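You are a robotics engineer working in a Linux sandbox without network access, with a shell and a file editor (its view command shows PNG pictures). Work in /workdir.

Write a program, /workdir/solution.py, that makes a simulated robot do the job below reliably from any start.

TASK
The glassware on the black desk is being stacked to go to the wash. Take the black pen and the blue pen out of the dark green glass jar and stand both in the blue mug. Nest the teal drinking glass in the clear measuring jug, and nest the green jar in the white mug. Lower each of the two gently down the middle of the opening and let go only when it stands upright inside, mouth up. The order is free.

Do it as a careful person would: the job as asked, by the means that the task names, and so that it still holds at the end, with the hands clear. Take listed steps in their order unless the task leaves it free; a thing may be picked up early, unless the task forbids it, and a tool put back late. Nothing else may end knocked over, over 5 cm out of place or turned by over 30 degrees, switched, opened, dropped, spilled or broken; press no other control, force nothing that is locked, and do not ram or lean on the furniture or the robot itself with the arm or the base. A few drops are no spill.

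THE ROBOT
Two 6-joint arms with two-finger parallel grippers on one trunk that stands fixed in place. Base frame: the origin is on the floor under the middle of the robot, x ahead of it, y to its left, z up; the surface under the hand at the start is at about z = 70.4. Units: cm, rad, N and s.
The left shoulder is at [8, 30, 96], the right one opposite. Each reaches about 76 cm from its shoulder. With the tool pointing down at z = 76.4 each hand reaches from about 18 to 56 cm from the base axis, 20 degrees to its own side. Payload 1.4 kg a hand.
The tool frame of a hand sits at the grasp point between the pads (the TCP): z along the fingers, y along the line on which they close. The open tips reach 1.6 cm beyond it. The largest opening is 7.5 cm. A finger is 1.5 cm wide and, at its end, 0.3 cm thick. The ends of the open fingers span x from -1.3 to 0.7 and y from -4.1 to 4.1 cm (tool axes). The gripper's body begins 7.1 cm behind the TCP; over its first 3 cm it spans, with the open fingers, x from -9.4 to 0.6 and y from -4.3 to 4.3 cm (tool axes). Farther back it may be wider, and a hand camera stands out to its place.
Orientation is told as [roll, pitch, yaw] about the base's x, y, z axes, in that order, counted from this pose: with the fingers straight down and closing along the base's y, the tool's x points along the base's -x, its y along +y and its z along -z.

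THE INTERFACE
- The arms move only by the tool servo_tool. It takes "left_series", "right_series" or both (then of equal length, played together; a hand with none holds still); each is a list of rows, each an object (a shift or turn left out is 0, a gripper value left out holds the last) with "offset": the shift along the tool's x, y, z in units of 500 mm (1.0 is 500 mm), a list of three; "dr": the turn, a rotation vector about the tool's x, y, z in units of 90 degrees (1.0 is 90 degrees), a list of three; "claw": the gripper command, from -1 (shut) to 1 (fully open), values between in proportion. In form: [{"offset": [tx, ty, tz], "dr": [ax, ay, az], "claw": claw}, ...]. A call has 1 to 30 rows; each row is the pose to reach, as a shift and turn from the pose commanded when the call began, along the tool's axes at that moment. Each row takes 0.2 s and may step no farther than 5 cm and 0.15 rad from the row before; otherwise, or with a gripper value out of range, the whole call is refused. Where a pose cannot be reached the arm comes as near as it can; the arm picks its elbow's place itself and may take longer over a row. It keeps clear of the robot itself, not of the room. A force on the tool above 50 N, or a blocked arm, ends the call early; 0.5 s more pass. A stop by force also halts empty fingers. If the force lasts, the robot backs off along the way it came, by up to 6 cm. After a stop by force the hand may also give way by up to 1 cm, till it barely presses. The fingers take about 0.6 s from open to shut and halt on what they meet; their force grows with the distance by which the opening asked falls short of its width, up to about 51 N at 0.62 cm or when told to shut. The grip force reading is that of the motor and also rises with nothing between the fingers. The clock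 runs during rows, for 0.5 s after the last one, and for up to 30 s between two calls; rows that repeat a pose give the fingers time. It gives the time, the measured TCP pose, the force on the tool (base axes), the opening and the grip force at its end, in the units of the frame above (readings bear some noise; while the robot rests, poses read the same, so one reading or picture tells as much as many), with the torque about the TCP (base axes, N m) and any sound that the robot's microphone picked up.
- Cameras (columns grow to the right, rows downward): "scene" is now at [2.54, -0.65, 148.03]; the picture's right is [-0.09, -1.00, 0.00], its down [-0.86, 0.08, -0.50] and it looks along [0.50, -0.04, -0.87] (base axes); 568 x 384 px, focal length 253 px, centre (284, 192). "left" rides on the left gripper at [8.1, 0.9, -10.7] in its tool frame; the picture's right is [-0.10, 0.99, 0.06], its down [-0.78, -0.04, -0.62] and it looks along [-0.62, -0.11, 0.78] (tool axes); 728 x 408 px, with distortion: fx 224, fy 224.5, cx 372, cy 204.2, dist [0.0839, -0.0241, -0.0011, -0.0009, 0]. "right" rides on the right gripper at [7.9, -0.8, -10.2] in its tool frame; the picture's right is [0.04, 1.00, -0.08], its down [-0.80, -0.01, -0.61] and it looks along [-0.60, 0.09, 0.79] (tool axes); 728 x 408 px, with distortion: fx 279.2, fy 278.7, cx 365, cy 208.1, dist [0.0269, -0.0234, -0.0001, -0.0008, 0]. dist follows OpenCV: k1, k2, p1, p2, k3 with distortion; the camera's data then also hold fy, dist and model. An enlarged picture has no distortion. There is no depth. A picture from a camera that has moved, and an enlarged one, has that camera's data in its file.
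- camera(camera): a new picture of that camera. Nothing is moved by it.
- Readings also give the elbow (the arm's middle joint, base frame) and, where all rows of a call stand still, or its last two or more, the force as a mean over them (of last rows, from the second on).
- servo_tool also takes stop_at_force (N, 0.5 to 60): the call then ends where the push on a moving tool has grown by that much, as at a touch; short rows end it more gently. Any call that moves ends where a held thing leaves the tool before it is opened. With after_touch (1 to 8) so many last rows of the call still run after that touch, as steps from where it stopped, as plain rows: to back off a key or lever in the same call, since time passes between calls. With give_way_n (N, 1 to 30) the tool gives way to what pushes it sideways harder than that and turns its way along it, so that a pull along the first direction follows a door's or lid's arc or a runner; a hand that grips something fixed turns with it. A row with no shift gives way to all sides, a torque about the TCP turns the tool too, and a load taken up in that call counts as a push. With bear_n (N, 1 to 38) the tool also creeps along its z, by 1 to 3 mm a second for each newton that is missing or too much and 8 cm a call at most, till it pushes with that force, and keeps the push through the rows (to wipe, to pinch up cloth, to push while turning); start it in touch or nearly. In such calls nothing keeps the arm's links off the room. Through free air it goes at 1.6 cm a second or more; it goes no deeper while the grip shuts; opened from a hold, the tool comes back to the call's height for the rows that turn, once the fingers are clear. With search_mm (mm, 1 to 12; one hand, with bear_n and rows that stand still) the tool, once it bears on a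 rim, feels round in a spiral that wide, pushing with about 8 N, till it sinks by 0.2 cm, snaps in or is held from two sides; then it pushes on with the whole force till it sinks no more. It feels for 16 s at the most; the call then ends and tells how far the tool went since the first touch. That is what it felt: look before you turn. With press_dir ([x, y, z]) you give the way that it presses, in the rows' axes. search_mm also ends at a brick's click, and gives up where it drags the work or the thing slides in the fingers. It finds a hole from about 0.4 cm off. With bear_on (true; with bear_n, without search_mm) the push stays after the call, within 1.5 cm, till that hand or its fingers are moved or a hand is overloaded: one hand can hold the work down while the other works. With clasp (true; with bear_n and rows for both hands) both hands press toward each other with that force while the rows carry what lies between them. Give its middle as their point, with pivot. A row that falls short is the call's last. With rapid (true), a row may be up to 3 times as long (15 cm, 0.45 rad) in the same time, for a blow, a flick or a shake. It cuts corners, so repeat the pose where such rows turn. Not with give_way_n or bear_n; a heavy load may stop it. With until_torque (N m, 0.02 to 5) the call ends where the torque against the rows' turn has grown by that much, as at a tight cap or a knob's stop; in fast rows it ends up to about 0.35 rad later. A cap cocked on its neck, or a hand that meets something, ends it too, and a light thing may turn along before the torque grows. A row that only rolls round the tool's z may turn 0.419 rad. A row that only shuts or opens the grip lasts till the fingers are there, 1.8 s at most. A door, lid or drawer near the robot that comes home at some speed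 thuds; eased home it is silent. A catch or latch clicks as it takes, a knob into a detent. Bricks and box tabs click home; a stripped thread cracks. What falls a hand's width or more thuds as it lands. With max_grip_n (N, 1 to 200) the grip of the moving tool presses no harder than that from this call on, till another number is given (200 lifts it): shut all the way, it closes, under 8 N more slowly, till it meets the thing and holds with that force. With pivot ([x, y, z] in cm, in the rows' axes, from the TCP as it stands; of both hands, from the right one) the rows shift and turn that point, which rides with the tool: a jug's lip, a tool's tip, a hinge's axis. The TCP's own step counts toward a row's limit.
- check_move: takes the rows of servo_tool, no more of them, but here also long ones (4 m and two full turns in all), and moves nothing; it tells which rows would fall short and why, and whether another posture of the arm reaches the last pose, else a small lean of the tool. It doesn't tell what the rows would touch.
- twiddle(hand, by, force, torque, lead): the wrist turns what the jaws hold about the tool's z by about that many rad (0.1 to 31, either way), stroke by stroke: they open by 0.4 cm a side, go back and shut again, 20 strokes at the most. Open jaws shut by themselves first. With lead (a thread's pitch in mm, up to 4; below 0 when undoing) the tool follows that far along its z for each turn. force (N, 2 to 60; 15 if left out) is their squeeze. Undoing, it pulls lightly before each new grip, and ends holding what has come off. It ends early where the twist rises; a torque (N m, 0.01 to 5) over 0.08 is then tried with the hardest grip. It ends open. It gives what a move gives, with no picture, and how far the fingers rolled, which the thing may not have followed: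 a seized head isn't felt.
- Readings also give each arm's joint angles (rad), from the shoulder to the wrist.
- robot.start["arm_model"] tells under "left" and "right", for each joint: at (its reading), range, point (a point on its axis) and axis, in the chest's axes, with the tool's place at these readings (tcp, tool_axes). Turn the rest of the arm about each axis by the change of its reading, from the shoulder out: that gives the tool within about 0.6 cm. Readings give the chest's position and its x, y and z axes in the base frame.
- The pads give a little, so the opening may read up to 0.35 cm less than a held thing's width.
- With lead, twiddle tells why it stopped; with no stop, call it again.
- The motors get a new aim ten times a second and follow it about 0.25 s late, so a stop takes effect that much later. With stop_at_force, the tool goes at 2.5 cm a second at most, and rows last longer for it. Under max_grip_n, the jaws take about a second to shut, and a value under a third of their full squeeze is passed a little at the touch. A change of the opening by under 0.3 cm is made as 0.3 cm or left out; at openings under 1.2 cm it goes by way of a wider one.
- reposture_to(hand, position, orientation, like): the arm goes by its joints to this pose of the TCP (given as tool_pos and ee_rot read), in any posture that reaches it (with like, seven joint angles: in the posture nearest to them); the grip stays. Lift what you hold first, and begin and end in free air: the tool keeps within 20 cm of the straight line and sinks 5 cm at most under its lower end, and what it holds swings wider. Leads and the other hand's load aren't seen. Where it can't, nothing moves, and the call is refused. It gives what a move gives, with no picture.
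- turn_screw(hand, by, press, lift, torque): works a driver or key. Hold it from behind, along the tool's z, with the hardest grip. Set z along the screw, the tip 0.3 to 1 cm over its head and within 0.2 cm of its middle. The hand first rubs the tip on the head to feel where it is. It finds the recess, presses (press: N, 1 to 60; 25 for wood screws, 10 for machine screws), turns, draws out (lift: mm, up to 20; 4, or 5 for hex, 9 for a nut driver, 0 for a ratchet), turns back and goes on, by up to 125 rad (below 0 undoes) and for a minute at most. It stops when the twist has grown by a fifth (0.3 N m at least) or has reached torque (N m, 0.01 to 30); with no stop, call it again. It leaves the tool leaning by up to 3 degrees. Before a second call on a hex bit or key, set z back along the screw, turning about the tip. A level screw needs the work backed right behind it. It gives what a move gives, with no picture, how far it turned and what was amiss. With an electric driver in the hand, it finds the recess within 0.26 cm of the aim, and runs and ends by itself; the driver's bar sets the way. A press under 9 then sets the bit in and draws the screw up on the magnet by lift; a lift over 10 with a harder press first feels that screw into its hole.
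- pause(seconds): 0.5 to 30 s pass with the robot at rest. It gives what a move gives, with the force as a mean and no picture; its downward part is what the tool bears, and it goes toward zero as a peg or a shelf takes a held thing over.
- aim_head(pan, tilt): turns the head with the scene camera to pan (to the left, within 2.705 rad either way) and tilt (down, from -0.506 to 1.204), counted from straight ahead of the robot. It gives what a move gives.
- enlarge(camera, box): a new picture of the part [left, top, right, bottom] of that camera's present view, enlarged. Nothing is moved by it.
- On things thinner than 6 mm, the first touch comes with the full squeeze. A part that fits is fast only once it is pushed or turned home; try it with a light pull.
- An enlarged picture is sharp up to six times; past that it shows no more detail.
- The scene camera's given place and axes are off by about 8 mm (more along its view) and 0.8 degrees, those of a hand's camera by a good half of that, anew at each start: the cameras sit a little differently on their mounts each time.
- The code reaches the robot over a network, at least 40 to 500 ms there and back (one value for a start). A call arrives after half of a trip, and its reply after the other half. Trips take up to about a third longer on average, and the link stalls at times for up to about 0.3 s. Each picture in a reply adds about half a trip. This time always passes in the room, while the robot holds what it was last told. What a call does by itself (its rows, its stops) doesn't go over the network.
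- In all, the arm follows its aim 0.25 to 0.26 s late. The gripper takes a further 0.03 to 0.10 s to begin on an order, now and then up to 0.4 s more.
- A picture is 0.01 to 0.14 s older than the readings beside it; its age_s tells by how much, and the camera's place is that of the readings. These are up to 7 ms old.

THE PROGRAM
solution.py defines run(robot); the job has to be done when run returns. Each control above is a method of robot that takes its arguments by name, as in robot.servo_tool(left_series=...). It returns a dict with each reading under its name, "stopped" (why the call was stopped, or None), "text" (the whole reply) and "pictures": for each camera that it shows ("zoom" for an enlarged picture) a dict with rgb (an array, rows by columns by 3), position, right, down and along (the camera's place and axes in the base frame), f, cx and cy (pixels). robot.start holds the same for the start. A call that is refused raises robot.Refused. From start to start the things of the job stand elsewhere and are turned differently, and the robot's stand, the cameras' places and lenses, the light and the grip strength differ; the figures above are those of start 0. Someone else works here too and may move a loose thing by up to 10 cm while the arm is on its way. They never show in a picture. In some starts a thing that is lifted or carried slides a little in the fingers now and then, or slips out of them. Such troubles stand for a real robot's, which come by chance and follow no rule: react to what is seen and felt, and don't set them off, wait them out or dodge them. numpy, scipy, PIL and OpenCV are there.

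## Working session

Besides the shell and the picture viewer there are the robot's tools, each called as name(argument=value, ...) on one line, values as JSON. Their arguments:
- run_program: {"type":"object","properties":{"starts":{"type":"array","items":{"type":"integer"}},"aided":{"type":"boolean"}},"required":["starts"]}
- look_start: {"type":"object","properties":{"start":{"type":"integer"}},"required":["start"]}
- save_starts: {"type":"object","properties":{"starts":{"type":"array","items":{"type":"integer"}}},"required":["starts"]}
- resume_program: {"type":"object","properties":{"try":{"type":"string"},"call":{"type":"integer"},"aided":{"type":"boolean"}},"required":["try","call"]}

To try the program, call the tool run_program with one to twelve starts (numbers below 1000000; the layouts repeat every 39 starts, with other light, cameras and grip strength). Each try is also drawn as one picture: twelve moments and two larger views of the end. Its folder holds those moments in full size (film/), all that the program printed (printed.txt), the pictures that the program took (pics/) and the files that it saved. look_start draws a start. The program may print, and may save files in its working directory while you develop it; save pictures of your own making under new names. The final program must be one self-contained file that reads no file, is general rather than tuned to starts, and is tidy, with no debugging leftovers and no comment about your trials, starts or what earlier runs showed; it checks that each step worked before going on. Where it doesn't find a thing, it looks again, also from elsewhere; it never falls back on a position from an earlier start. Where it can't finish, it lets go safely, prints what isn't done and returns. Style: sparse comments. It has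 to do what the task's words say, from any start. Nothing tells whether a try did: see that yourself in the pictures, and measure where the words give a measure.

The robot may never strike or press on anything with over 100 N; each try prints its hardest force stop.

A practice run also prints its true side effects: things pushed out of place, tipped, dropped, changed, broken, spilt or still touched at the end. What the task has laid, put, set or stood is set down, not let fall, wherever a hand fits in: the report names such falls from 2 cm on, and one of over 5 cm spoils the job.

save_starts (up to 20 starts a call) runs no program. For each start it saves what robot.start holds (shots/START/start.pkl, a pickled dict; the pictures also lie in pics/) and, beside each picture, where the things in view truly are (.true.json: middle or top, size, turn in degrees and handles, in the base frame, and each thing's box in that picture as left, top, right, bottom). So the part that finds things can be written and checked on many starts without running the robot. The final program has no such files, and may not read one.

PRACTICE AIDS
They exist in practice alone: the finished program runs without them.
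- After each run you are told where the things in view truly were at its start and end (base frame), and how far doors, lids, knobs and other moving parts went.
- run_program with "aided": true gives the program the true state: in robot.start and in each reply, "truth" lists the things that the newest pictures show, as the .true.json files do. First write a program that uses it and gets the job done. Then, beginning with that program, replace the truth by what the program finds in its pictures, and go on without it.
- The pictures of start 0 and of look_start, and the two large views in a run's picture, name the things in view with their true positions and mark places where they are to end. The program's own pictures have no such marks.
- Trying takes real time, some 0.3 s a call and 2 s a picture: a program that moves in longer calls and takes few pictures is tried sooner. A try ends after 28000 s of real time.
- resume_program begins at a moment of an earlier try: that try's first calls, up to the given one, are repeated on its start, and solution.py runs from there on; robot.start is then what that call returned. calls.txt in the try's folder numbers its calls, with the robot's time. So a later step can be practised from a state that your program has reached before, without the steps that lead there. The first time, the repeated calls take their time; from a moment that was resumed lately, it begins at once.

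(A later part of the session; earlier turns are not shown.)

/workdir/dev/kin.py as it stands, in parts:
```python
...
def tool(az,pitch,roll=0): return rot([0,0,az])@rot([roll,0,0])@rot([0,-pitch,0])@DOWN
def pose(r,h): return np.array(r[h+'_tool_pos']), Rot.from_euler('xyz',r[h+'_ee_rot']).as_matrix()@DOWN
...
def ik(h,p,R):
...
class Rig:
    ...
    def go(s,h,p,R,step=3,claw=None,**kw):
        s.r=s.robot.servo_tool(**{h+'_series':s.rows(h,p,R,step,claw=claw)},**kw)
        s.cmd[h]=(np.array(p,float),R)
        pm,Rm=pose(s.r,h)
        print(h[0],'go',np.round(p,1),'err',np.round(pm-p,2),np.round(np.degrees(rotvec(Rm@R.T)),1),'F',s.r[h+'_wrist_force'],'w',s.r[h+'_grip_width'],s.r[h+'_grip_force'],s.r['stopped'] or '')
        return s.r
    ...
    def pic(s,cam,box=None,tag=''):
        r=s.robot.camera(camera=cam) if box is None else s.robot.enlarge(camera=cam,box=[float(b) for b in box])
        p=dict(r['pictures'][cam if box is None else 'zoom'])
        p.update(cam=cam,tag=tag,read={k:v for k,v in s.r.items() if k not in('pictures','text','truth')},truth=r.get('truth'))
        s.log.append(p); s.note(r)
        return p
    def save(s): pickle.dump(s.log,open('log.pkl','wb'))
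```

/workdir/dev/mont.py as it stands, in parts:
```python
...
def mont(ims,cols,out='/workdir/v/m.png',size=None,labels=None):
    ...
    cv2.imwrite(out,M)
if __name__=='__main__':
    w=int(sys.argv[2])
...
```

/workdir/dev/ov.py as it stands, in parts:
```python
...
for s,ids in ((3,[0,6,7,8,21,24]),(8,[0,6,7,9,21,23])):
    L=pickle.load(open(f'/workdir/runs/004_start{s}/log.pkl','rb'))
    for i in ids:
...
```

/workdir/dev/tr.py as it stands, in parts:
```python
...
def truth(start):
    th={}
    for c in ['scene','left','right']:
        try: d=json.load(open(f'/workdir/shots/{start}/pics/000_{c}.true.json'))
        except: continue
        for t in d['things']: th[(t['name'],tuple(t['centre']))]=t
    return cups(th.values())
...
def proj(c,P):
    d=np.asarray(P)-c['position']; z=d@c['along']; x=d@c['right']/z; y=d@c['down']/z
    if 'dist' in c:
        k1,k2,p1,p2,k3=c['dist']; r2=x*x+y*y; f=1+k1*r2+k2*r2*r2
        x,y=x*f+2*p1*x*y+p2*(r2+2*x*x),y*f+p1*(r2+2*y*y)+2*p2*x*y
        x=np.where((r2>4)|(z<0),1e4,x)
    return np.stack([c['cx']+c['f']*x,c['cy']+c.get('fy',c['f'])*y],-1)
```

View /workdir/v/m.png

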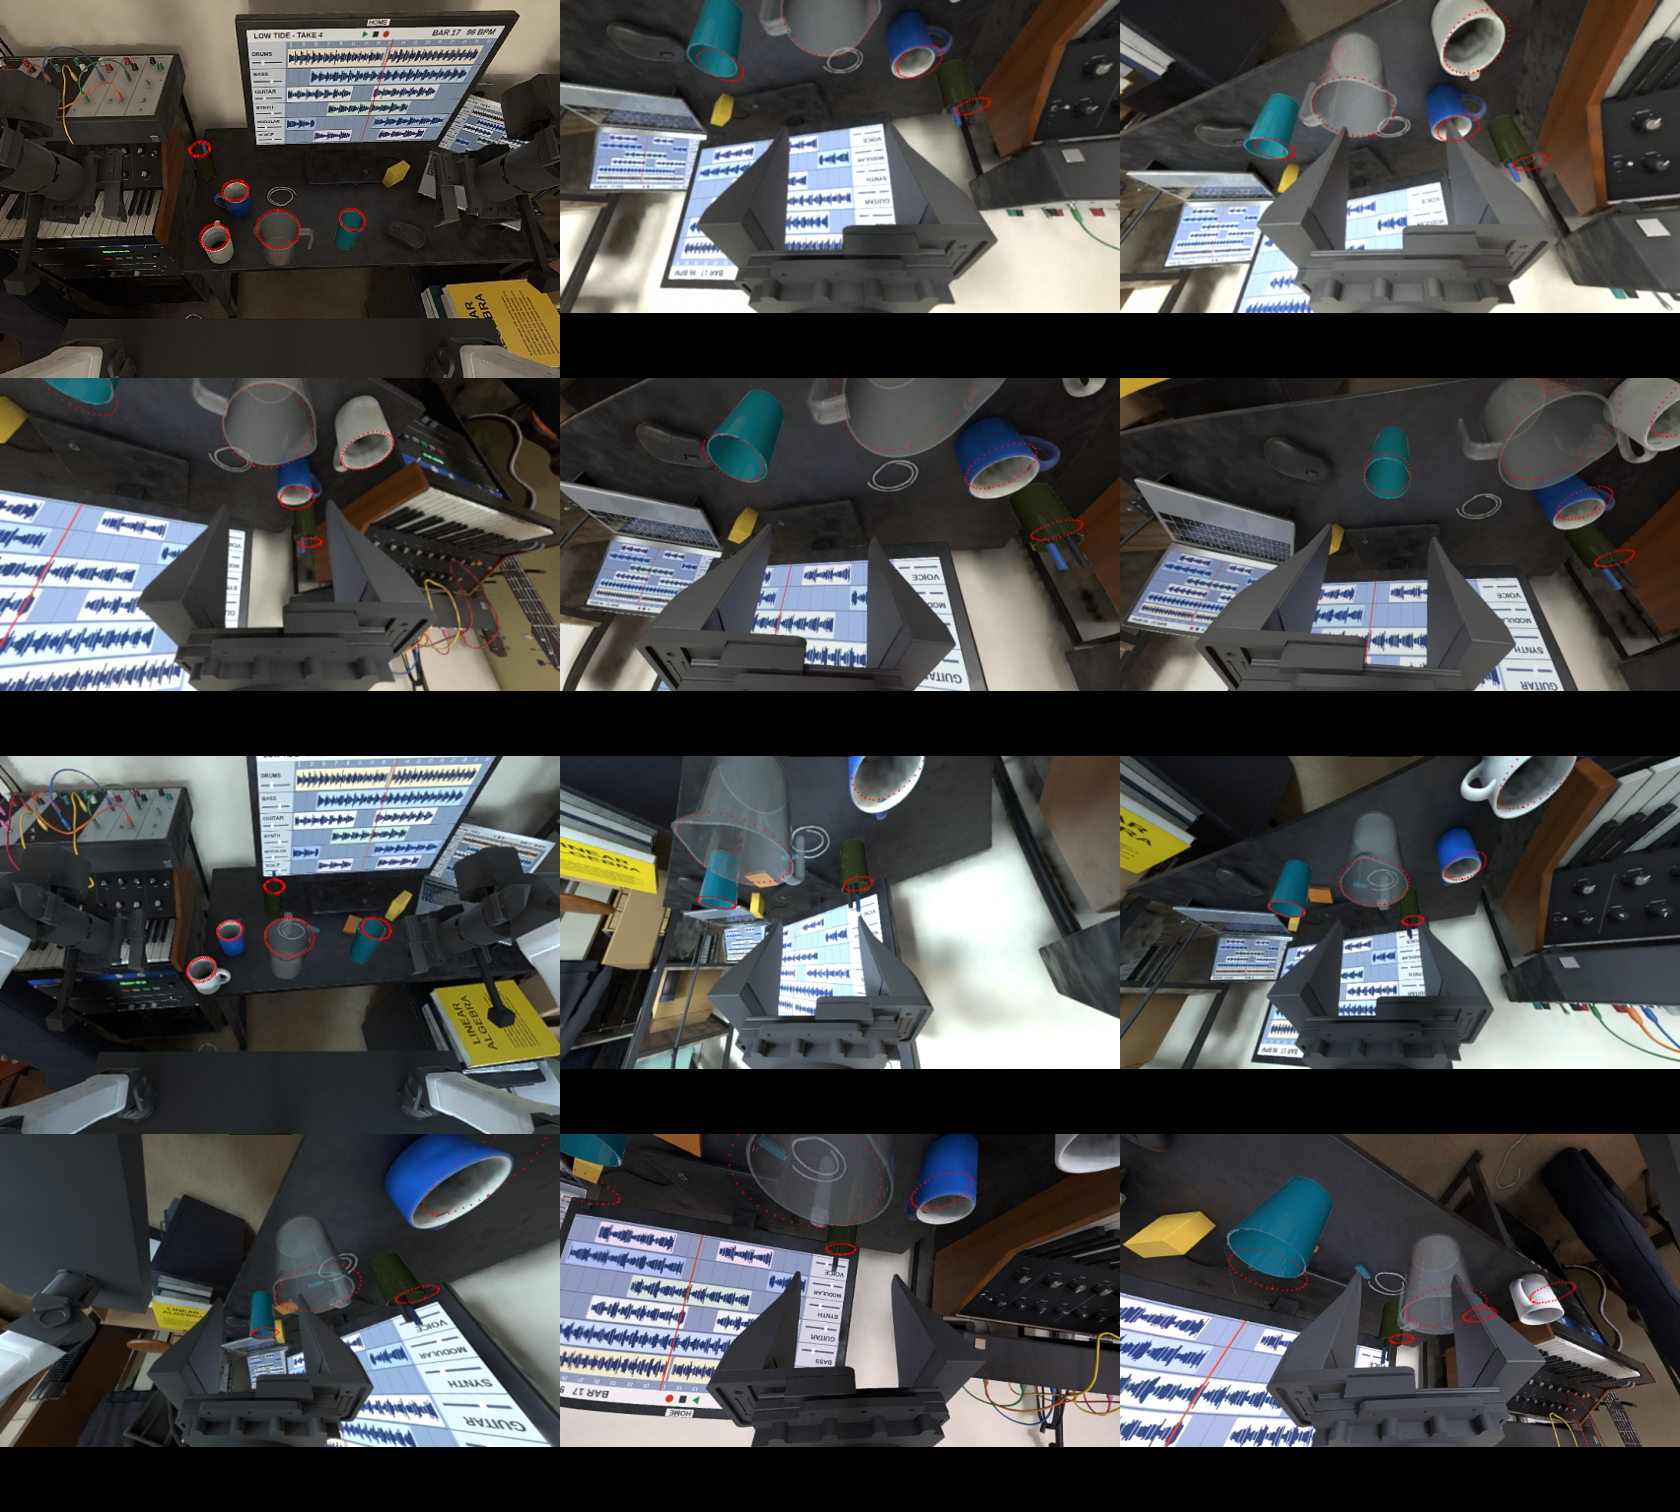

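```bash
cd /workdir; sed -i "s/^DOWN=/def print(*a):\n    open('log.txt','a').write(' '.join(map(str,a))+'\\\\n')\nDOWN=/" dev/kin.py; cat > solution.py <<'E'
import sys; sys.path.insert(0,'/workdir/dev')
from kin import *
def run(robot):
    g=Rig(robot)
    for h,sg in (('left',1),('right',-1)):
        p,R=g.cmd[h]
        g.go(h,[min(p[0],30),p[1],max(p[2],100)],tool(0,0.1))
        g.go(h,[27,sg*30,108],tool(0,0.4))
    g.r=robot.aim_head(pan=0,tilt=0.85)
    c=g.pic('scene')
    for b in ([0,0,728,408],[100,0,628,300],[300,100,400,300]):
        try:
            z=g.pic('left',b); print(b,z['rgb'].shape,z['f'],z['cx'],z['cy'],list(z))
        except Exception as e: print(e)
    p=np.array([38,-8,108.])
    mid=p+[0,10,0]
    v=mid-c['position']; v/=np.linalg.norm(v)
    z=np.array([0,-1,0.]); z-=v*(v@z); z/=np.linalg.norm(z)
    g.go('left',[35,10,108],tool(-0.8,0.9))
    for name,R in (('side',np.stack([np.cross(v,z),v,z],1)),('top',np.stack([v,np.cross(z,v),z],1))):
        print(ik('left',p,R))
        for claw in (1,-1):
            g.go('left',p,R,claw=claw); g.go('left',p,R)
            d=mid-c['position']
            u = c['cx']+c['f']*d@c['right']/(d@c['along']); w = c['cy']+c['f']*d@c['down']/(d@c['along'])
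            g.pic('scene',[u-105,w-70,u+85,w+70],name)
            g.pic('left')
    g.save()
E
```

```text
(no output)
```

run_program(starts=[20])

```text
start 20: the program ran to its end; ended at 24 s after 26 calls; force stops 0; side effects: none; picture: runs/005_start20/film.png
truly, at the start (base frame, cm): pen middle [68.5, -0.2, 79.6], turned -50.0 degrees; mug middle [54.8, 5.8, 75.9], turned 175.0 degrees; pen middle [67.1, -3.5, 79.6], turned -167.0 degrees; drinking glass middle [43.4, -28.7, 77.8], turned -110.0 degrees; measuring jug middle [37.5, -17.0, 78.6], turned 83.0 degrees; pen jar middle [68.5, -2.5, 77.2], turned 150.0 degrees; mug middle [36.8, 2.7, 75.9], turned -153.0 degrees; synthesizer high e key middle [46.8, 30.2, 81.2], turned to -0.0 degrees (shut 0.0, open 4.0); synthesizer high f key middle [46.5, 27.9, 81.2], turned to -0.0 degrees (shut 0.0, open 4.0); synthesizer high d key middle [47.1, 32.5, 81.2], turned to -0.0 degrees (shut 0.0, open 4.0); synthesizer high g key middle [46.2, 25.6, 81.2], turned to -0.0 degrees (shut 0.0, open 4.0); synthesizer high c key middle [47.3, 34.7, 81.2], turned to -0.0 degrees (shut 0.0, open 4.0); synthesizer high a key middle [45.9, 23.3, 81.2], turned to -0.0 degrees (shut 0.0, open 4.0); synthesizer mid b key middle [47.6, 37.0, 81.2], turned to -0.0 degrees (shut 0.0, open 4.0); synthesizer high d sharp key middle [51.1, 30.8, 82.1], turned to -0.0 degrees (shut 0.0, open 4.0); synthesizer high f sharp key middle [50.5, 26.2, 82.1], turned to -0.0 degrees (shut 0.0, open 4.0)
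truly, at the end (base frame, cm): pen middle [68.5, -0.2, 79.6], turned -50.0 degrees; mug middle [54.8, 5.8, 75.9], turned 175.0 degrees; pen middle [67.1, -3.5, 79.6], turned -167.0 degrees; drinking glass middle [43.4, -28.7, 77.8], turned -110.0 degrees; measuring jug middle [37.5, -17.0, 78.6], turned 83.0 degrees; pen jar middle [68.5, -2.5, 77.2], turned 150.0 degrees; mug middle [36.8, 2.7, 75.9], turned -153.0 degrees; synthesizer high b key middle [45.7, 21.0, 81.2], turned to -0.0 degrees (shut 0.0, open 4.0); coiled data cable middle [53.7, -15.9, 71.3]; modular synth power switch middle [70.2, 15.9, 106.2], turned to -0.0 degrees (shut 0.0, open 50.0); synthesizer high a sharp key middle [50.0, 21.6, 82.1], turned to -0.0 degrees (shut 0.0, open 4.0); orange patch cable source plug middle [65.2, 22.1, 106.5], turned -97.0 degrees; synthesizer high a key middle [45.9, 23.3, 81.2], turned to -0.0 degrees (shut 0.0, open 4.0); synthesizer volume knob middle [57.2, 22.5, 85.9], turned to 0.0 degrees (shut 0.0, open 270.0); synthesizer high g sharp key middle [50.2, 23.9, 82.1], turned to -0.0 degrees (shut 0.0, open 4.0); note pad middle [43.9, -43.6, 71.7], turned -69.0 degrees
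truly, parts that move: synthesizer high e key turns from 0 (shut) to 4 (open) degrees: -0 at the start, -0 to -0 on the way, -0 at the end; synthesizer high f key turns from 0 (shut) to 4 (open) degrees: -0 at the start, -0 to -0 on the way, -0 at the end; synthesizer high d key turns from 0 (shut) to 4 (open) degrees: -0 at the start, -0 to -0 on the way, -0 at the end; synthesizer high g key turns from 0 (shut) to 4 (open) degrees: -0 at the start, -0 to -0 on the way, -0 at the end; synthesizer high c key turns from 0 (shut) to 4 (open) degrees: -0 at the start, -0 to -0 on the way, -0 at the end; synthesizer high a key turns from 0 (shut) to 4 (open) degrees: -0 at the start, -0 to -0 on the way, -0 at the end; synthesizer mid b key turns from 0 (shut) to 4 (open) degrees: -0 at the start, -0 to -0 on the way, -0 at the end; synthesizer high d sharp key turns from 0 (shut) to 4 (open) degrees: -0 at the start, -0 to -0 on the way, -0 at the end
```

```bash
cd /workdir/dev; cut -c1-200 ../runs/005_start20/log.txt; cat > gv.py <<'E'
import pickle; from tr import *; from mont import mont; from kin import pose
L=pickle.load(open('/workdir/runs/005_start20/log.pkl','rb')); ims=[]
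for c in L:
    if c['tag'] in('side','top'):
        p,R=pose(c['read'],'left'); S=24
        zz,aa=np.meshgrid(np.arange(-30,4,1/S),np.arange(-12,12,1/S))
        if c['tag']=='side': P=p+zz[...,None]*R[:,2]+aa[...,None]*R[:,0]
        else: P=p+zz[...,None]*R[:,2]+aa[...,None]*R[:,1]-2*R[:,0]
        uv=proj(c,P).astype(np.float32)
        im=cv2.remap(c['rgb'][...,::-1].copy(),uv[...,0],uv[...,1],cv2.INTER_CUBIC)
        im=(255*(im/255.)**0.55).astype(np.uint8)
        for k in range(-30,4,2):
            cv2.putText(im,str(k),((k+30)*S,12),0,.35,(0,255,255))
            for j in range(-12,12,2): cv2.circle(im,((k+30)*S,(j+12)*S),1,(0,0,255),-1)
        for j in range(-12,12,2): cv2.putText(im,str(j),(0,(j+12)*S),0,.35,(0,255,255))
        ims.append(im)
mont(ims,2)
E
python3 gv.py
```

```text
l go [ 30.   30.2 100. ] err [ 0.16 -0.03 -0.1 ] [0.2 0.4 0. ] F [3.1, -0.9, 1.0] w 7.5 0.1 
l go [ 27  30 108] err [ 0.16  0.03 -0.16] [ 0.2  0.5 -0. ] F [0.9, -1.2, -0.7] w 7.5 0.1 
r go [ 30.  -30.3 100. ] err [ 0.16  0.   -0.01] [-0.3  0.  -0.1] F [1.3, -0.2, 0.5] w 7.5 0.0 
r go [ 27 -30 108] err [-0.07  0.01 -0.3 ] [-0.1  0.5 -0.3] F [1.5, -0.7, 1.4] w 7.5 0.1 
[0, 0, 728, 408] (409, 728, 3) 241.5 353.4 199.5 ['position', 'right', 'down', 'along', 'f', 'cx', 'cy', 'age_s', 'rgb', 'cam', 'tag', 'read', 'truth']
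[100, 0, 628, 300] (409, 728, 3) 325.0 346.0 268.5 ['position', 'right', 'down', 'along', 'f', 'cx', 'cy', 'age_s', 'rgb', 'cam', 'tag', 'read', 'truth']
[300, 100, 400, 300] (409, 728, 3) 476.6 361.9 203.1 ['position', 'right', 'down', 'along', 'f', 'cx', 'cy', 'age_s', 'rgb', 'cam', 'tag', 'read', 'truth']
l go [ 35  10 108] err [-0.15  0.14  0.27] [ 0.1 -0.2  0.6] F [0.6, 1.2, 2.6] w 7.5 0.0 
(array([-0.54828098,  0.31693207,  1.87704675, -0.5698582 , -0.99818321,
       -0.83897821]), np.float64(35.2985406284963))
l go [ 38.  -8. 108.] err [0.17 0.14 0.39] [ 0.2 -0.5  0.6] F [-4.5, 3.5, 0.2] w 7.5 0.0 
l go [ 38.  -8. 108.] err [0.14 0.16 0.23] [ 0.2 -0.4  0.3] F [-1.4, 1.9, 1.0] w 7.5 0.1 
l go [ 38.  -8. 108.] err [0.11 0.18 0.24] [ 0.2 -0.2  0.3] F [-0.8, 1.0, 0.6] w 0.0 41.2 
l go [ 38.  -8. 108.] err [0.11 0.18 0.24] [ 0.2 -0.2  0.3] F [-1.7, 0.6, 0.4] w 0.0 41.2 
(array([-0.64198302,  0.12940728,  2.08739024, -0.5992545 , -0.90459776,
        0.7237486 ]), np.float64(31.15077852571868))
l go [ 38.  -8. 108.] err [ 0.26  0.   -0.45] [0.3 0.9 0.2] F [4.2, -2.1, 1.0] w 7.5 0.2 
l go [ 38.  -8. 108.] err [ 0.26  0.   -0.45] [0.3 0.9 0.2] F [3.1, -2.0, 0.0] w 7.5 0.0 
l go [ 38.  -8. 108.] err [ 0.16 -0.03 -0.48] [0.3 0.5 0. ] F [1.6, -2.0, -0.7] w 0.0 36.8 
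l go [ 38.  -8. 108.] err [ 0.16 -0.03 -0.48] [0.3 0.5 0. ] F [3.0, -1.4, -0.8] w 0.0 36.6 
```

View /workdir/v/m.png

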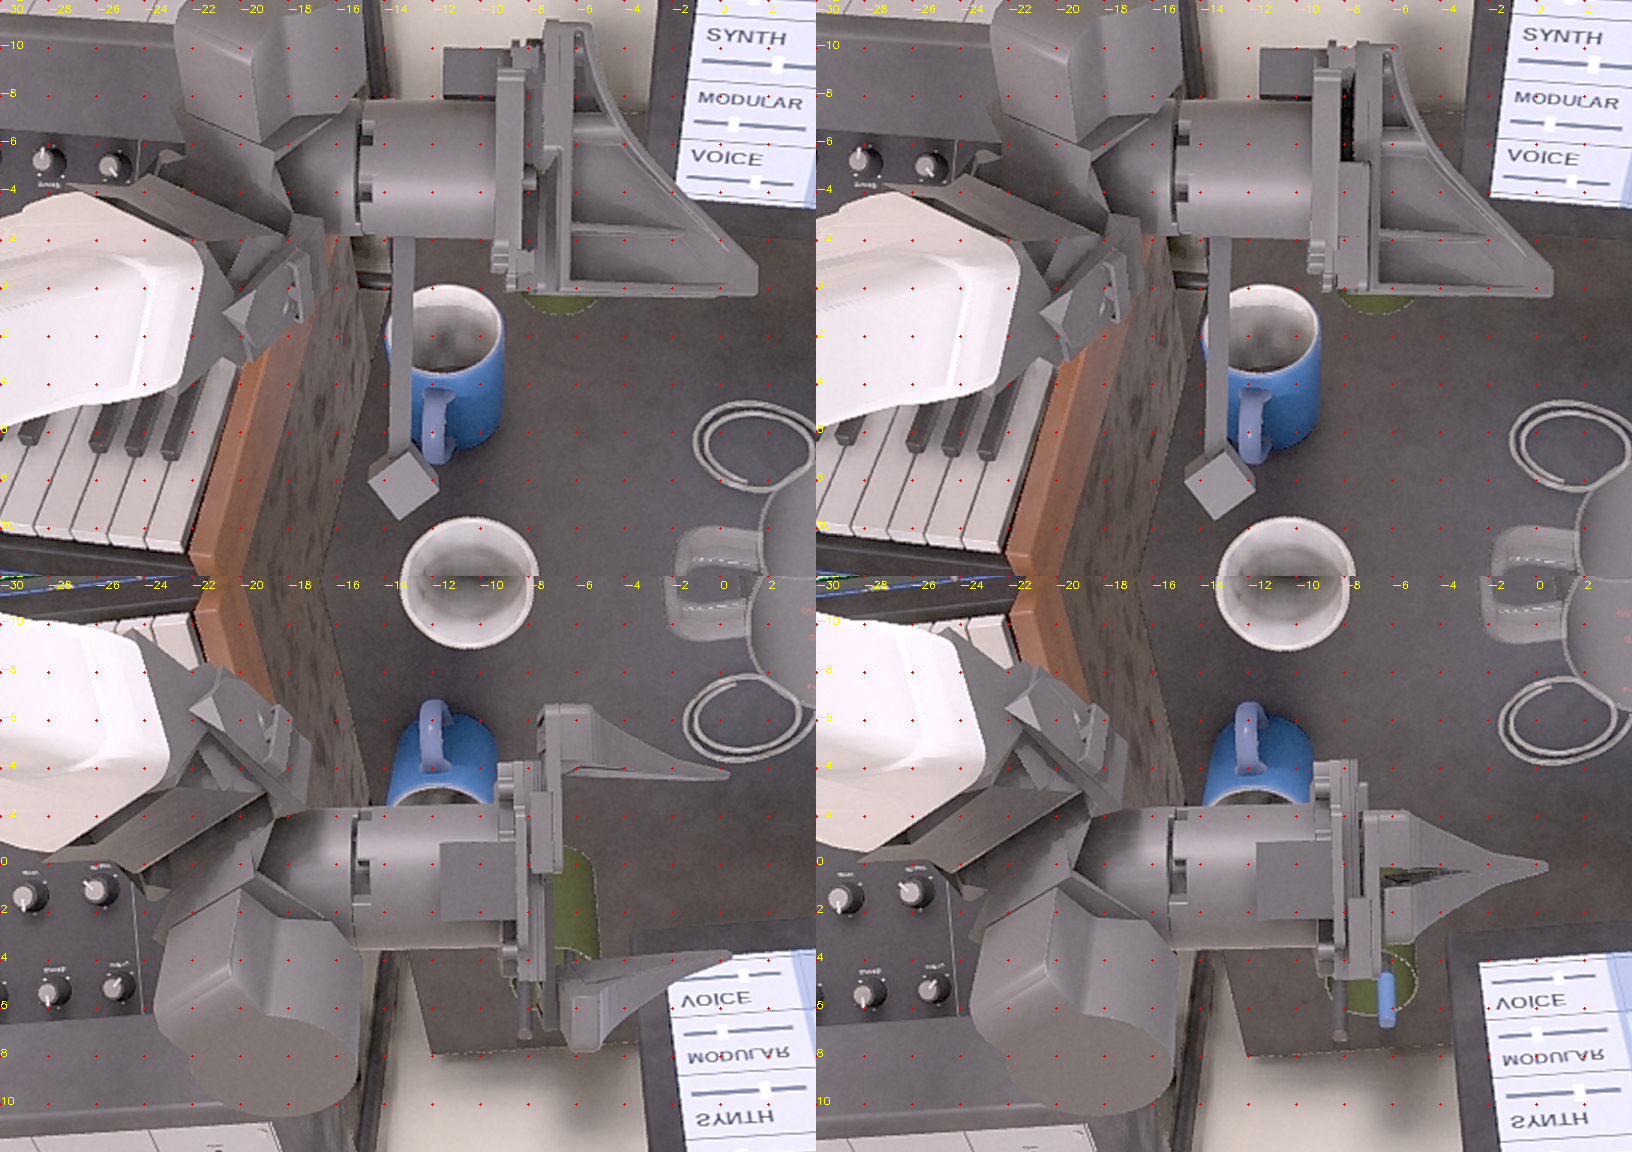

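```bash
cd /workdir/dev; cat > cs.py <<'E'
import pickle; from tr import *; from mont import mont
np.set_printoptions(precision=2,suppress=True,linewidth=150)
def balance(rgb):
    im=rgb.astype(np.float32); sm=cv2.resize(im,None,fx=.25,fy=.25,interpolation=cv2.INTER_AREA).reshape(-1,3)
    m=sm.mean(1); g=np.ones(3)
    for tol in (0.5,0.25):
        n=sm/g; ok=(m>15)&(m<150)&(np.ptp(n,axis=1)<tol*m)
        g=np.median(sm[ok]/m[ok,None],0)
    return im/g.astype(np.float32),g
S={}; G=[]; tiles=[]
for s in range(39):
    d=pickle.load(open(f'/workdir/shots/{s}/start.pkl','rb')); c=d['pictures']['scene']
    im,g=balance(c['rgb']); G.append(g)
    for k,p,h,y in truth(s):
        u,v=proj(c,p+[0,0,.35*h]).astype(int)
        if not(30<u<538 and 30<v<354): continue
        col=np.median(im[v-3:v+4,u-3:u+4].reshape(-1,3),0)
        if k=='mug': k='blue' if col[2]>1.5*col[0] else 'white'
        S.setdefault(k,[]).append(col)
        if k in('jar','jug'): tiles.append((k,cv2.resize(c['rgb'][v-40:v+24,u-30:u+30,::-1],None,fx=2,fy=2)))
print('gain',np.percentile(G,[0,50,100],axis=0))
for k,v in S.items():
    v=np.array(v); print(k,' '.join('%d,%d,%d'%tuple(x) for x in v[np.argsort(v.sum(1))]))
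mont([t for k,t in sorted(tiles,key=lambda a:a[0])],13)
E
python3 cs.py
```

```text
gain [[0.92 0.95 0.88]
 [1.03 1.   0.99]
 [1.13 1.04 1.07]]
blue 7,27,52 19,32,38 9,27,59 18,29,56 10,32,65 10,32,72 26,35,54 12,36,76 24,37,63 12,38,75 11,40,82 28,37,68 18,41,78 36,39,69 17,44,92 14,52,101 21,51,95 29,49,94 18,51,104 25,54,101 15,56,115 38,52,96 23,58,113 50,63,87 26,60,121 21,57,132 18,68,137 25,66,134 35,66,139 32,67,147 27,72,149 42,85,156 31,85,171
glass 28,35,40 35,41,41 39,40,42 1,64,68 29,50,58 8,64,71 43,53,53 49,55,57 3,76,83 13,68,83 9,73,85 3,77,88 9,78,83 7,74,89 12,69,91 5,77,91 6,80,87 4,78,92 12,76,91 11,75,93 9,78,93 9,81,94 6,88,91 10,86,99 10,92,99 12,85,107 63,70,75 26,87,96 15,92,102 12,96,105 13,94,107 27,83,108 19,87,117 12,102,113 18,99,116 65,101,109 95,98,102 92,120,133
jug 53,53,55 57,56,57 57,57,57 57,58,60 61,62,62 62,63,65 65,65,68 63,65,70 68,69,72 70,70,70 68,72,75 71,73,72 72,73,71 72,73,76 75,74,72 76,76,74 73,76,76 76,76,75 77,77,74 76,76,78 78,80,81 82,82,82 82,84,85 82,84,87 82,85,92 83,87,92 88,89,90 87,89,91 87,89,92 87,91,93 88,92,92 92,93,91 95,97,98 94,98,98 94,97,100 99,101,101 97,102,102 107,111,114
jar 21,25,9 20,25,10 22,24,11 21,27,11 21,27,12 24,30,11 23,29,14 24,29,13 25,29,14 24,30,14 26,31,12 25,31,15 27,32,12 27,32,15 27,31,16 28,34,13 27,33,16 28,34,14 28,33,16 29,34,16 29,34,19 31,36,16 31,36,17 30,36,20 32,37,17 32,40,18 34,40,19 35,41,19 35,40,22 36,42,20 34,39,25 36,43,21 39,46,21 37,45,24 38,42,26 44,53,25 45,51,32 45,47,49
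white 8,7,6 9,7,5 13,11,9 15,12,11 14,14,12 17,14,11 17,15,11 16,15,15 20,19,15 21,21,18 29,29,26 28,30,33 31,31,31 32,32,31 31,32,39 36,37,38 40,41,44 46,48,45 45,50,55 57,56,57 61,61,58 62,63,65 65,66,60 65,64,64 78,78,75 86,78,69 87,89,90 101,96,88 97,99,99 100,100,98 139,141,137 143,150,153 147,152,156 155,160,156 172,172,170 184,188,184 193,198,198 203,210,209 218,220,218 229,234,232 229,234,232 231,238,232 238,240,246
```

View /workdir/v/m.png

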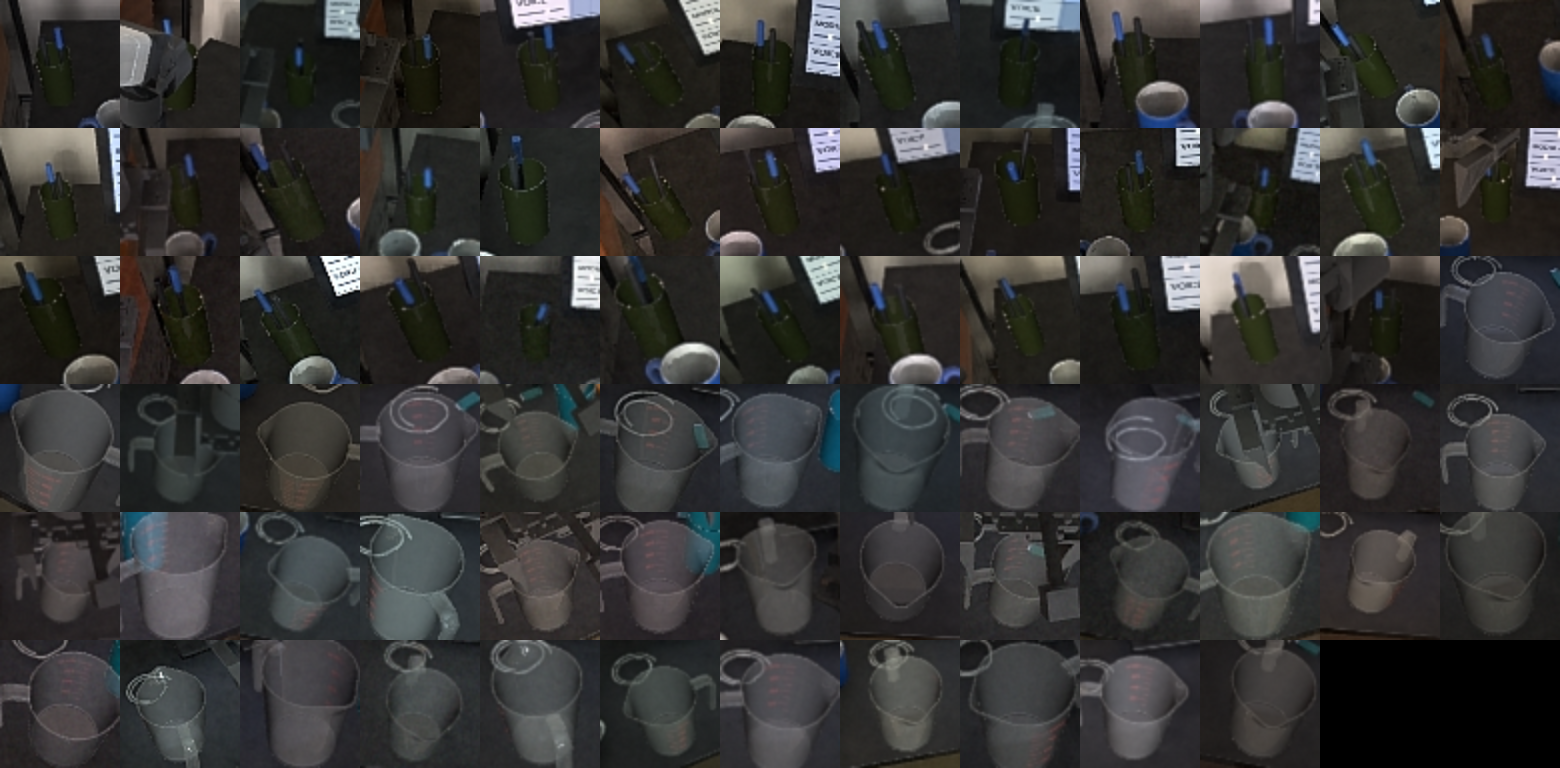

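```bash
cd /workdir/dev; cat > vis.py <<'E'
import numpy as np, cv2
from scipy.spatial.transform import Rotation
UP=np.array([0,0,1.])
def rot(v): return cv2.Rodrigues(np.asarray(v,float))[0]
def unit(v): return v/(np.linalg.norm(v,axis=-1,keepdims=True)+1e-12)
# mouth radius, lip, foot radius, heel
TUMBLER=[0.275,0.006,0.225,0.01]; MUG=[0.41,0.015,0.40,0.12]
SHAPE={'glass':TUMBLER,'jar':TUMBLER,'blue':MUG,'white':MUG,'jug':[0.41,0.006,0.34,0.02]}
def likeness(kind,im):
    r,g,b=im[...,0],im[...,1],im[...,2]
    if kind=='glass': v=np.minimum(np.minimum(g,b)-r,3.5*(g-0.6*b))/(g+15)/0.45-0.2
    elif kind=='blue': v=np.minimum(b-g,0.7*(b-r))/(b+15)/0.2-0.6
    elif kind=='jar': v=np.minimum(g-b,2.2*g-2*r)/(g+10)/0.26-0.15
    else: return np.log(np.minimum(np.minimum(r,g),b)+12)/(0.8 if kind=='white' else 0.3)
    return np.clip(v,0,1)
class View:
    def __init__(s,p):
        s.raw=p; s.pos=np.array(p['position'],float)
        s.R=Rotation.from_matrix(np.stack([p['right'],p['down'],p['along']],1)).as_matrix()
        s.f=p['f']; s.c=np.array([p['cx'],p['cy']])-0.5
        im=p['rgb'].astype(np.float32); s.hidden=np.zeros(im.shape[:2],np.float32)
        if 'dist' in p:
            K=np.array([[s.f,0,s.c[0]],[0,p['fy'],s.c[1]],[0,0,1]]); K2=K.copy(); K2[1,1]=s.f
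            im=cv2.undistort(im,K,np.array(p['dist']),None,K2); s.hidden=cv2.dilate(1-cv2.undistort(1-s.hidden,K,np.array(p['dist']),None,K2),np.ones((7,7)))
        sm=cv2.resize(im,None,fx=.25,fy=.25,interpolation=cv2.INTER_AREA).reshape(-1,3); m=sm.mean(1); g=np.ones(3,np.float32)
        for tol in (0.5,0.25):
            ok=(m>15)&(m<150)&(np.ptp(sm/g,axis=1)<tol*m); g=np.median(sm[ok]/m[ok,None],0)
        s.im=cv2.GaussianBlur(im/g,(0,0),0.7); s.maps={}
        s.pos0,s.R0=s.pos.copy(),s.R.copy()
        if p.get('cam') in('left','right'):
            from kin import pose
            t,R=pose(p['read'],p['cam']); w=p['read'][p['cam']+'_grip_width']/2
            for sg in(1,-1):
                P=np.array([[x,sg*(w+y),z] for x,y,z in [(.7,0,1.6),(-1.1,0,1.6),(.7,.3,1.6),(.7,2.6,-4.3),(.7,2.6,-7),(.7,0,-7),(-9,0,-5),(-9,0,-7)]])
                cv2.fillConvexPoly(s.hidden,cv2.convexHull(s.project(t+P@R.T).astype(np.int32)),1)
            P=np.array([[x,y,z] for x in(.7,-9.4) for y in(-5,5) for z in(-5.8,-14)])
            cv2.fillConvexPoly(s.hidden,cv2.convexHull(s.project(t+P@R.T).astype(np.int32)),1)
            s.hidden=cv2.dilate(s.hidden,np.ones((17,17)))
    def project(s,P):
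        d=(P-s.pos)@s.R
        return s.c+s.f*d[...,:2]/np.maximum(d[...,2:],1e-3)
    def map(s,k):
        if k not in s.maps: s.maps[k]=likeness(k,s.im)
        return s.maps[k]
def sample(im,uv,outside=None):
    m=np.clip(uv,-9,4000).astype(np.float32).reshape(-1,uv.shape[-2],2)
    kw=dict(borderMode=cv2.BORDER_REPLICATE) if outside is None else dict(borderValue=outside)
    return np.concatenate([cv2.remap(im,m[i:i+30000],None,cv2.INTER_LINEAR,**kw) for i in range(0,len(m),30000)]).reshape(uv.shape[:-1]+im.shape[2:])
def outline(kind,eye,n=8,shape=None):
    top,lip,foot,heel=shape if shape is not None else SHAPE[kind]
    eye=eye[...,None,:]; az=np.arctan2(eye[...,1],eye[...,0]); slope=top-foot
    side=np.arccos(np.clip((foot+slope*eye[...,2])/np.hypot(eye[...,0],eye[...,1]),-1,1))
    t=(np.arange(n)+.5)/n; t2=(np.arange(2*n)+.5)/n-1; above=eye[...,2]>1
    a=az+np.concatenate([np.where(above,np.pi+(np.pi-side)*t2,side*t2),side*t2,side+0*t,-side+0*t,(2*t-1)*1.1+0*side],-1)
    part=np.repeat([0,1,2,3],[2*n,2*n,2*n,n])
    tt=np.r_[np.ones(2*n),np.zeros(2*n),t,t,np.ones(n)]
    r=(foot-heel)+tt*(top-lip-foot+heel); z=heel+tt*(1-lip-heel); m=heel+tt*(lip-heel)
    c,s=np.cos(a),np.sin(a)
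    P=np.stack([r*c,r*s,z+0*c],-1); T=np.stack([-s,c,0*c],-1); Q=P
    sign=np.where(part==1,1,-1)*np.where((part==0)|(part==3),np.where(above,-1,1),1)
    for _ in range(2):
        N=unit(np.cross(T,eye-Q))*sign[...,None]
        N[...,part==2,:]=unit(np.stack([c,s,-slope+0*c],-1))[...,part==2,:]
        Q=P+m[:,None]*N
    seen=np.where(part==0,True,np.where(part==3,(eye[...,2]>1.3)&(kind in('blue','white')),side>0.5))
    return Q,N,seen,part
def step(view,kind,part,inner,outer):
    d=sample(view.map(kind),inner)-sample(view.map(kind),outer)
    if kind in('blue','white'):
        w=sample(view.map('white'),inner)-sample(view.map('white'),outer)
        d=np.where(part==0,np.maximum(w,d),np.where(part==3,-w,d))
    return np.clip(d,-0.3,1)
def blocked(view,P,others):
    out=np.zeros(len(P),bool)
    for k,f,h in others:
        top,_,foot,_=SHAPE[k]; d=view.pos-P
        t0=np.sum((f-P)[:,:2]*d[:,:2],1)/np.sum(d[:,:2]**2,1)
        a=(f[2]-P[:,2])/d[:,2]; b=(f[2]+h+.3-P[:,2])/d[:,2]
        t=np.clip(t0,np.minimum(a,b),np.maximum(a,b)); Q=P+t[:,None]*d-f
        out|=(t>0)&(t<1)&(np.hypot(Q[:,0],Q[:,1])<top*h+.3)
    return out
def edges(view,kind,foot,h,reach,others=()):
    Q,N,seen,part=outline(kind,(view.pos-foot)/h)
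    P=foot+h*Q; uv=view.project(P); n=unit((N@view.R)[:,:2])
    seen=seen&(sample(view.hidden,uv,1)<.5)&~blocked(view,P,others)
    s=np.arange(-reach-1,reach+1.1,.5)[:,None,None]; line=uv+s*n; tan=n[:,::-1]*[1,-1]
    col=sum(np.sqrt(sample(view.im,line+.75*n+k*tan)+30)-np.sqrt(sample(view.im,line-.75*n+k*tan)+30) for k in(-1.5,0,1.5))
    g=np.linalg.norm(col,axis=-1)/3
    st=step(view,kind,part,line-2.5*n,line+2.5*n)
    peak=(g[1:-1]>=g[:-2])&(g[1:-1]>g[2:])
    sc=peak*np.sqrt(g[1:-1])*np.maximum(st[1:-1],0)/(1+(s[1:-1,:,0]/reach)**2)
    i=sc.argmax(0)+1; j=np.arange(len(i))
    a,b,c=g[i-1,j],g[i,j],g[i+1,j]
    off=s[i,0,0]+.25*np.clip((c-a)/(2*b-a-c+1e-6),-1,1)
    good=seen&(st[i,j]>.2)&(sc.max(0)>0)
    return dict(Q=Q,uv=uv+off[:,None]*n,n=n,good=good,seen=seen,off=off,part=part,w=np.clip(st[i,j],0,1),at=uv)
def draw(view,E,scale=1):
    im=cv2.resize(np.clip(255*(view.im[...,::-1]/255)**.7,0,255).astype(np.uint8),None,fx=scale,fy=scale)
    for e in E:
        for u,m,g,s in zip(e['at'],e['uv'],e['good'],e['seen']):
            if s: cv2.circle(im,tuple(((u+.5)*scale).astype(int)),1,(0,255,0) if g and np.linalg.norm(u-m)<1.5 else (0,0,255),-1)
    return im
E
cat > cal.py <<'E'
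import pickle,sys; from vis import *; import tr; from mont import mont
from scipy.optimize import least_squares
np.set_printoptions(precision=2,suppress=True,linewidth=150)
def named(s):
    T=tr.truth(s); jar=[t for t in T if t[0]=='jar'][0]; M=sorted([t for t in T if t[0]=='mug'],key=lambda t:np.linalg.norm(t[1]-jar[1]))
    return [(k,p,h) for k,p,h,y in T if k!='mug']+[('blue',)+M[0][1:3],('white',)+M[1][1:3]]
def setp(v,x): v.pos=v.pos0+x[:3]; v.R=rot(x[3:])@v.R0
def coarse(v,C,span):
    rng=np.random.default_rng(0); best=np.zeros(3)
    for sp,d in ((span,7),(span/3,4),(span/8,2.5)):
        W=best+rng.normal(0,sp,(1500,3)); W[0]=best; Rs=Rotation.from_rotvec(W).as_matrix()@v.R0; sc=0
        for k,f,h in C:
            Q,N,seen,part=outline(k,(v.pos-f)/h,5); D=(f+h*Q-v.pos)@Rs
            uv=v.c+v.f*D[...,:2]/np.maximum(D[...,2:],1e-3); n=unit((N@Rs)[...,:2])
            sc=sc+(step(v,k,part,uv-d*n,uv+d*n)*seen*(sample(v.hidden,uv,1)<.5)).sum(1)*(.5 if k=='jug' else 1)
        best=W[sc.argmax()]
    return np.r_[0,0,0,best]
def align(v,C,zoom):
    x=coarse(v,C,0.015 if zoom else 0.06)
    for reach in(8,5,3,3):
        setp(v,x); E=[edges(v,k,f,h,reach,[c for c in C if c[0]!=k]) for k,f,h in C]
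        def res(x):
            setp(v,x)
            return np.concatenate([(np.sum((v.project(f+h*e['Q'])-e['uv'])*e['n'],1)*e['w'])[e['good']] for e,(k,f,h) in zip(E,C)]+[x[:3]/1.,x[3:]/.1])
        x=least_squares(res,x,loss='cauchy',f_scale=reach/4).x
    setp(v,x); E=[edges(v,k,f,h,4,[c for c in C if c[0]!=k]) for k,f,h in C]
    return x,E
if __name__=='__main__':
    ims=[]
    for s in (3,8):
        L=pickle.load(open(f'/workdir/runs/004_start{s}/log.pkl','rb')); C=named(s)
        for i in ([1,2,3,4,5,7] if s==3 else [6,7,9,21,23,24]):
            v=View(L[i]); x,E=align(v,C,i<6); ims.append(draw(v,E)); print(x[:3],np.degrees(x[3:]))
    mont(ims,3,size=(568,384))
E
python3 cal.py
```

```text
[-1.81  1.05 -1.79] [-0.12 -2.04 -0.65]
[ 0.49 -0.88 -1.01] [-0.04 -0.28  0.88]
[-2.49  0.7   0.07] [-0.44 -1.9  -0.  ]
[ 0.01 -2.51 -2.61] [ 1.86 -1.43  0.89]
[-2.    0.32 -1.46] [ 0.32 -2.01 -0.5 ]
[-1.48 -0.3  -1.48] [ 0.68 -3.68  2.27]
[-1.61  0.6  -0.52] [-0.35 -0.32  1.56]
[-1.69 -0.24 -0.69] [ 0.17 -1.42  1.37]
[-0.98  1.77 -1.33] [-0.42 -1.79  0.55]
[-0.61 -0.72 -0.64] [-7.69 -2.18  4.11]
[ 0.82 -1.05 -0.34] [-4.82 -1.65  7.08]
[ 0.69 -1.19 -0.41] [-6.16 -1.41  5.21]
```

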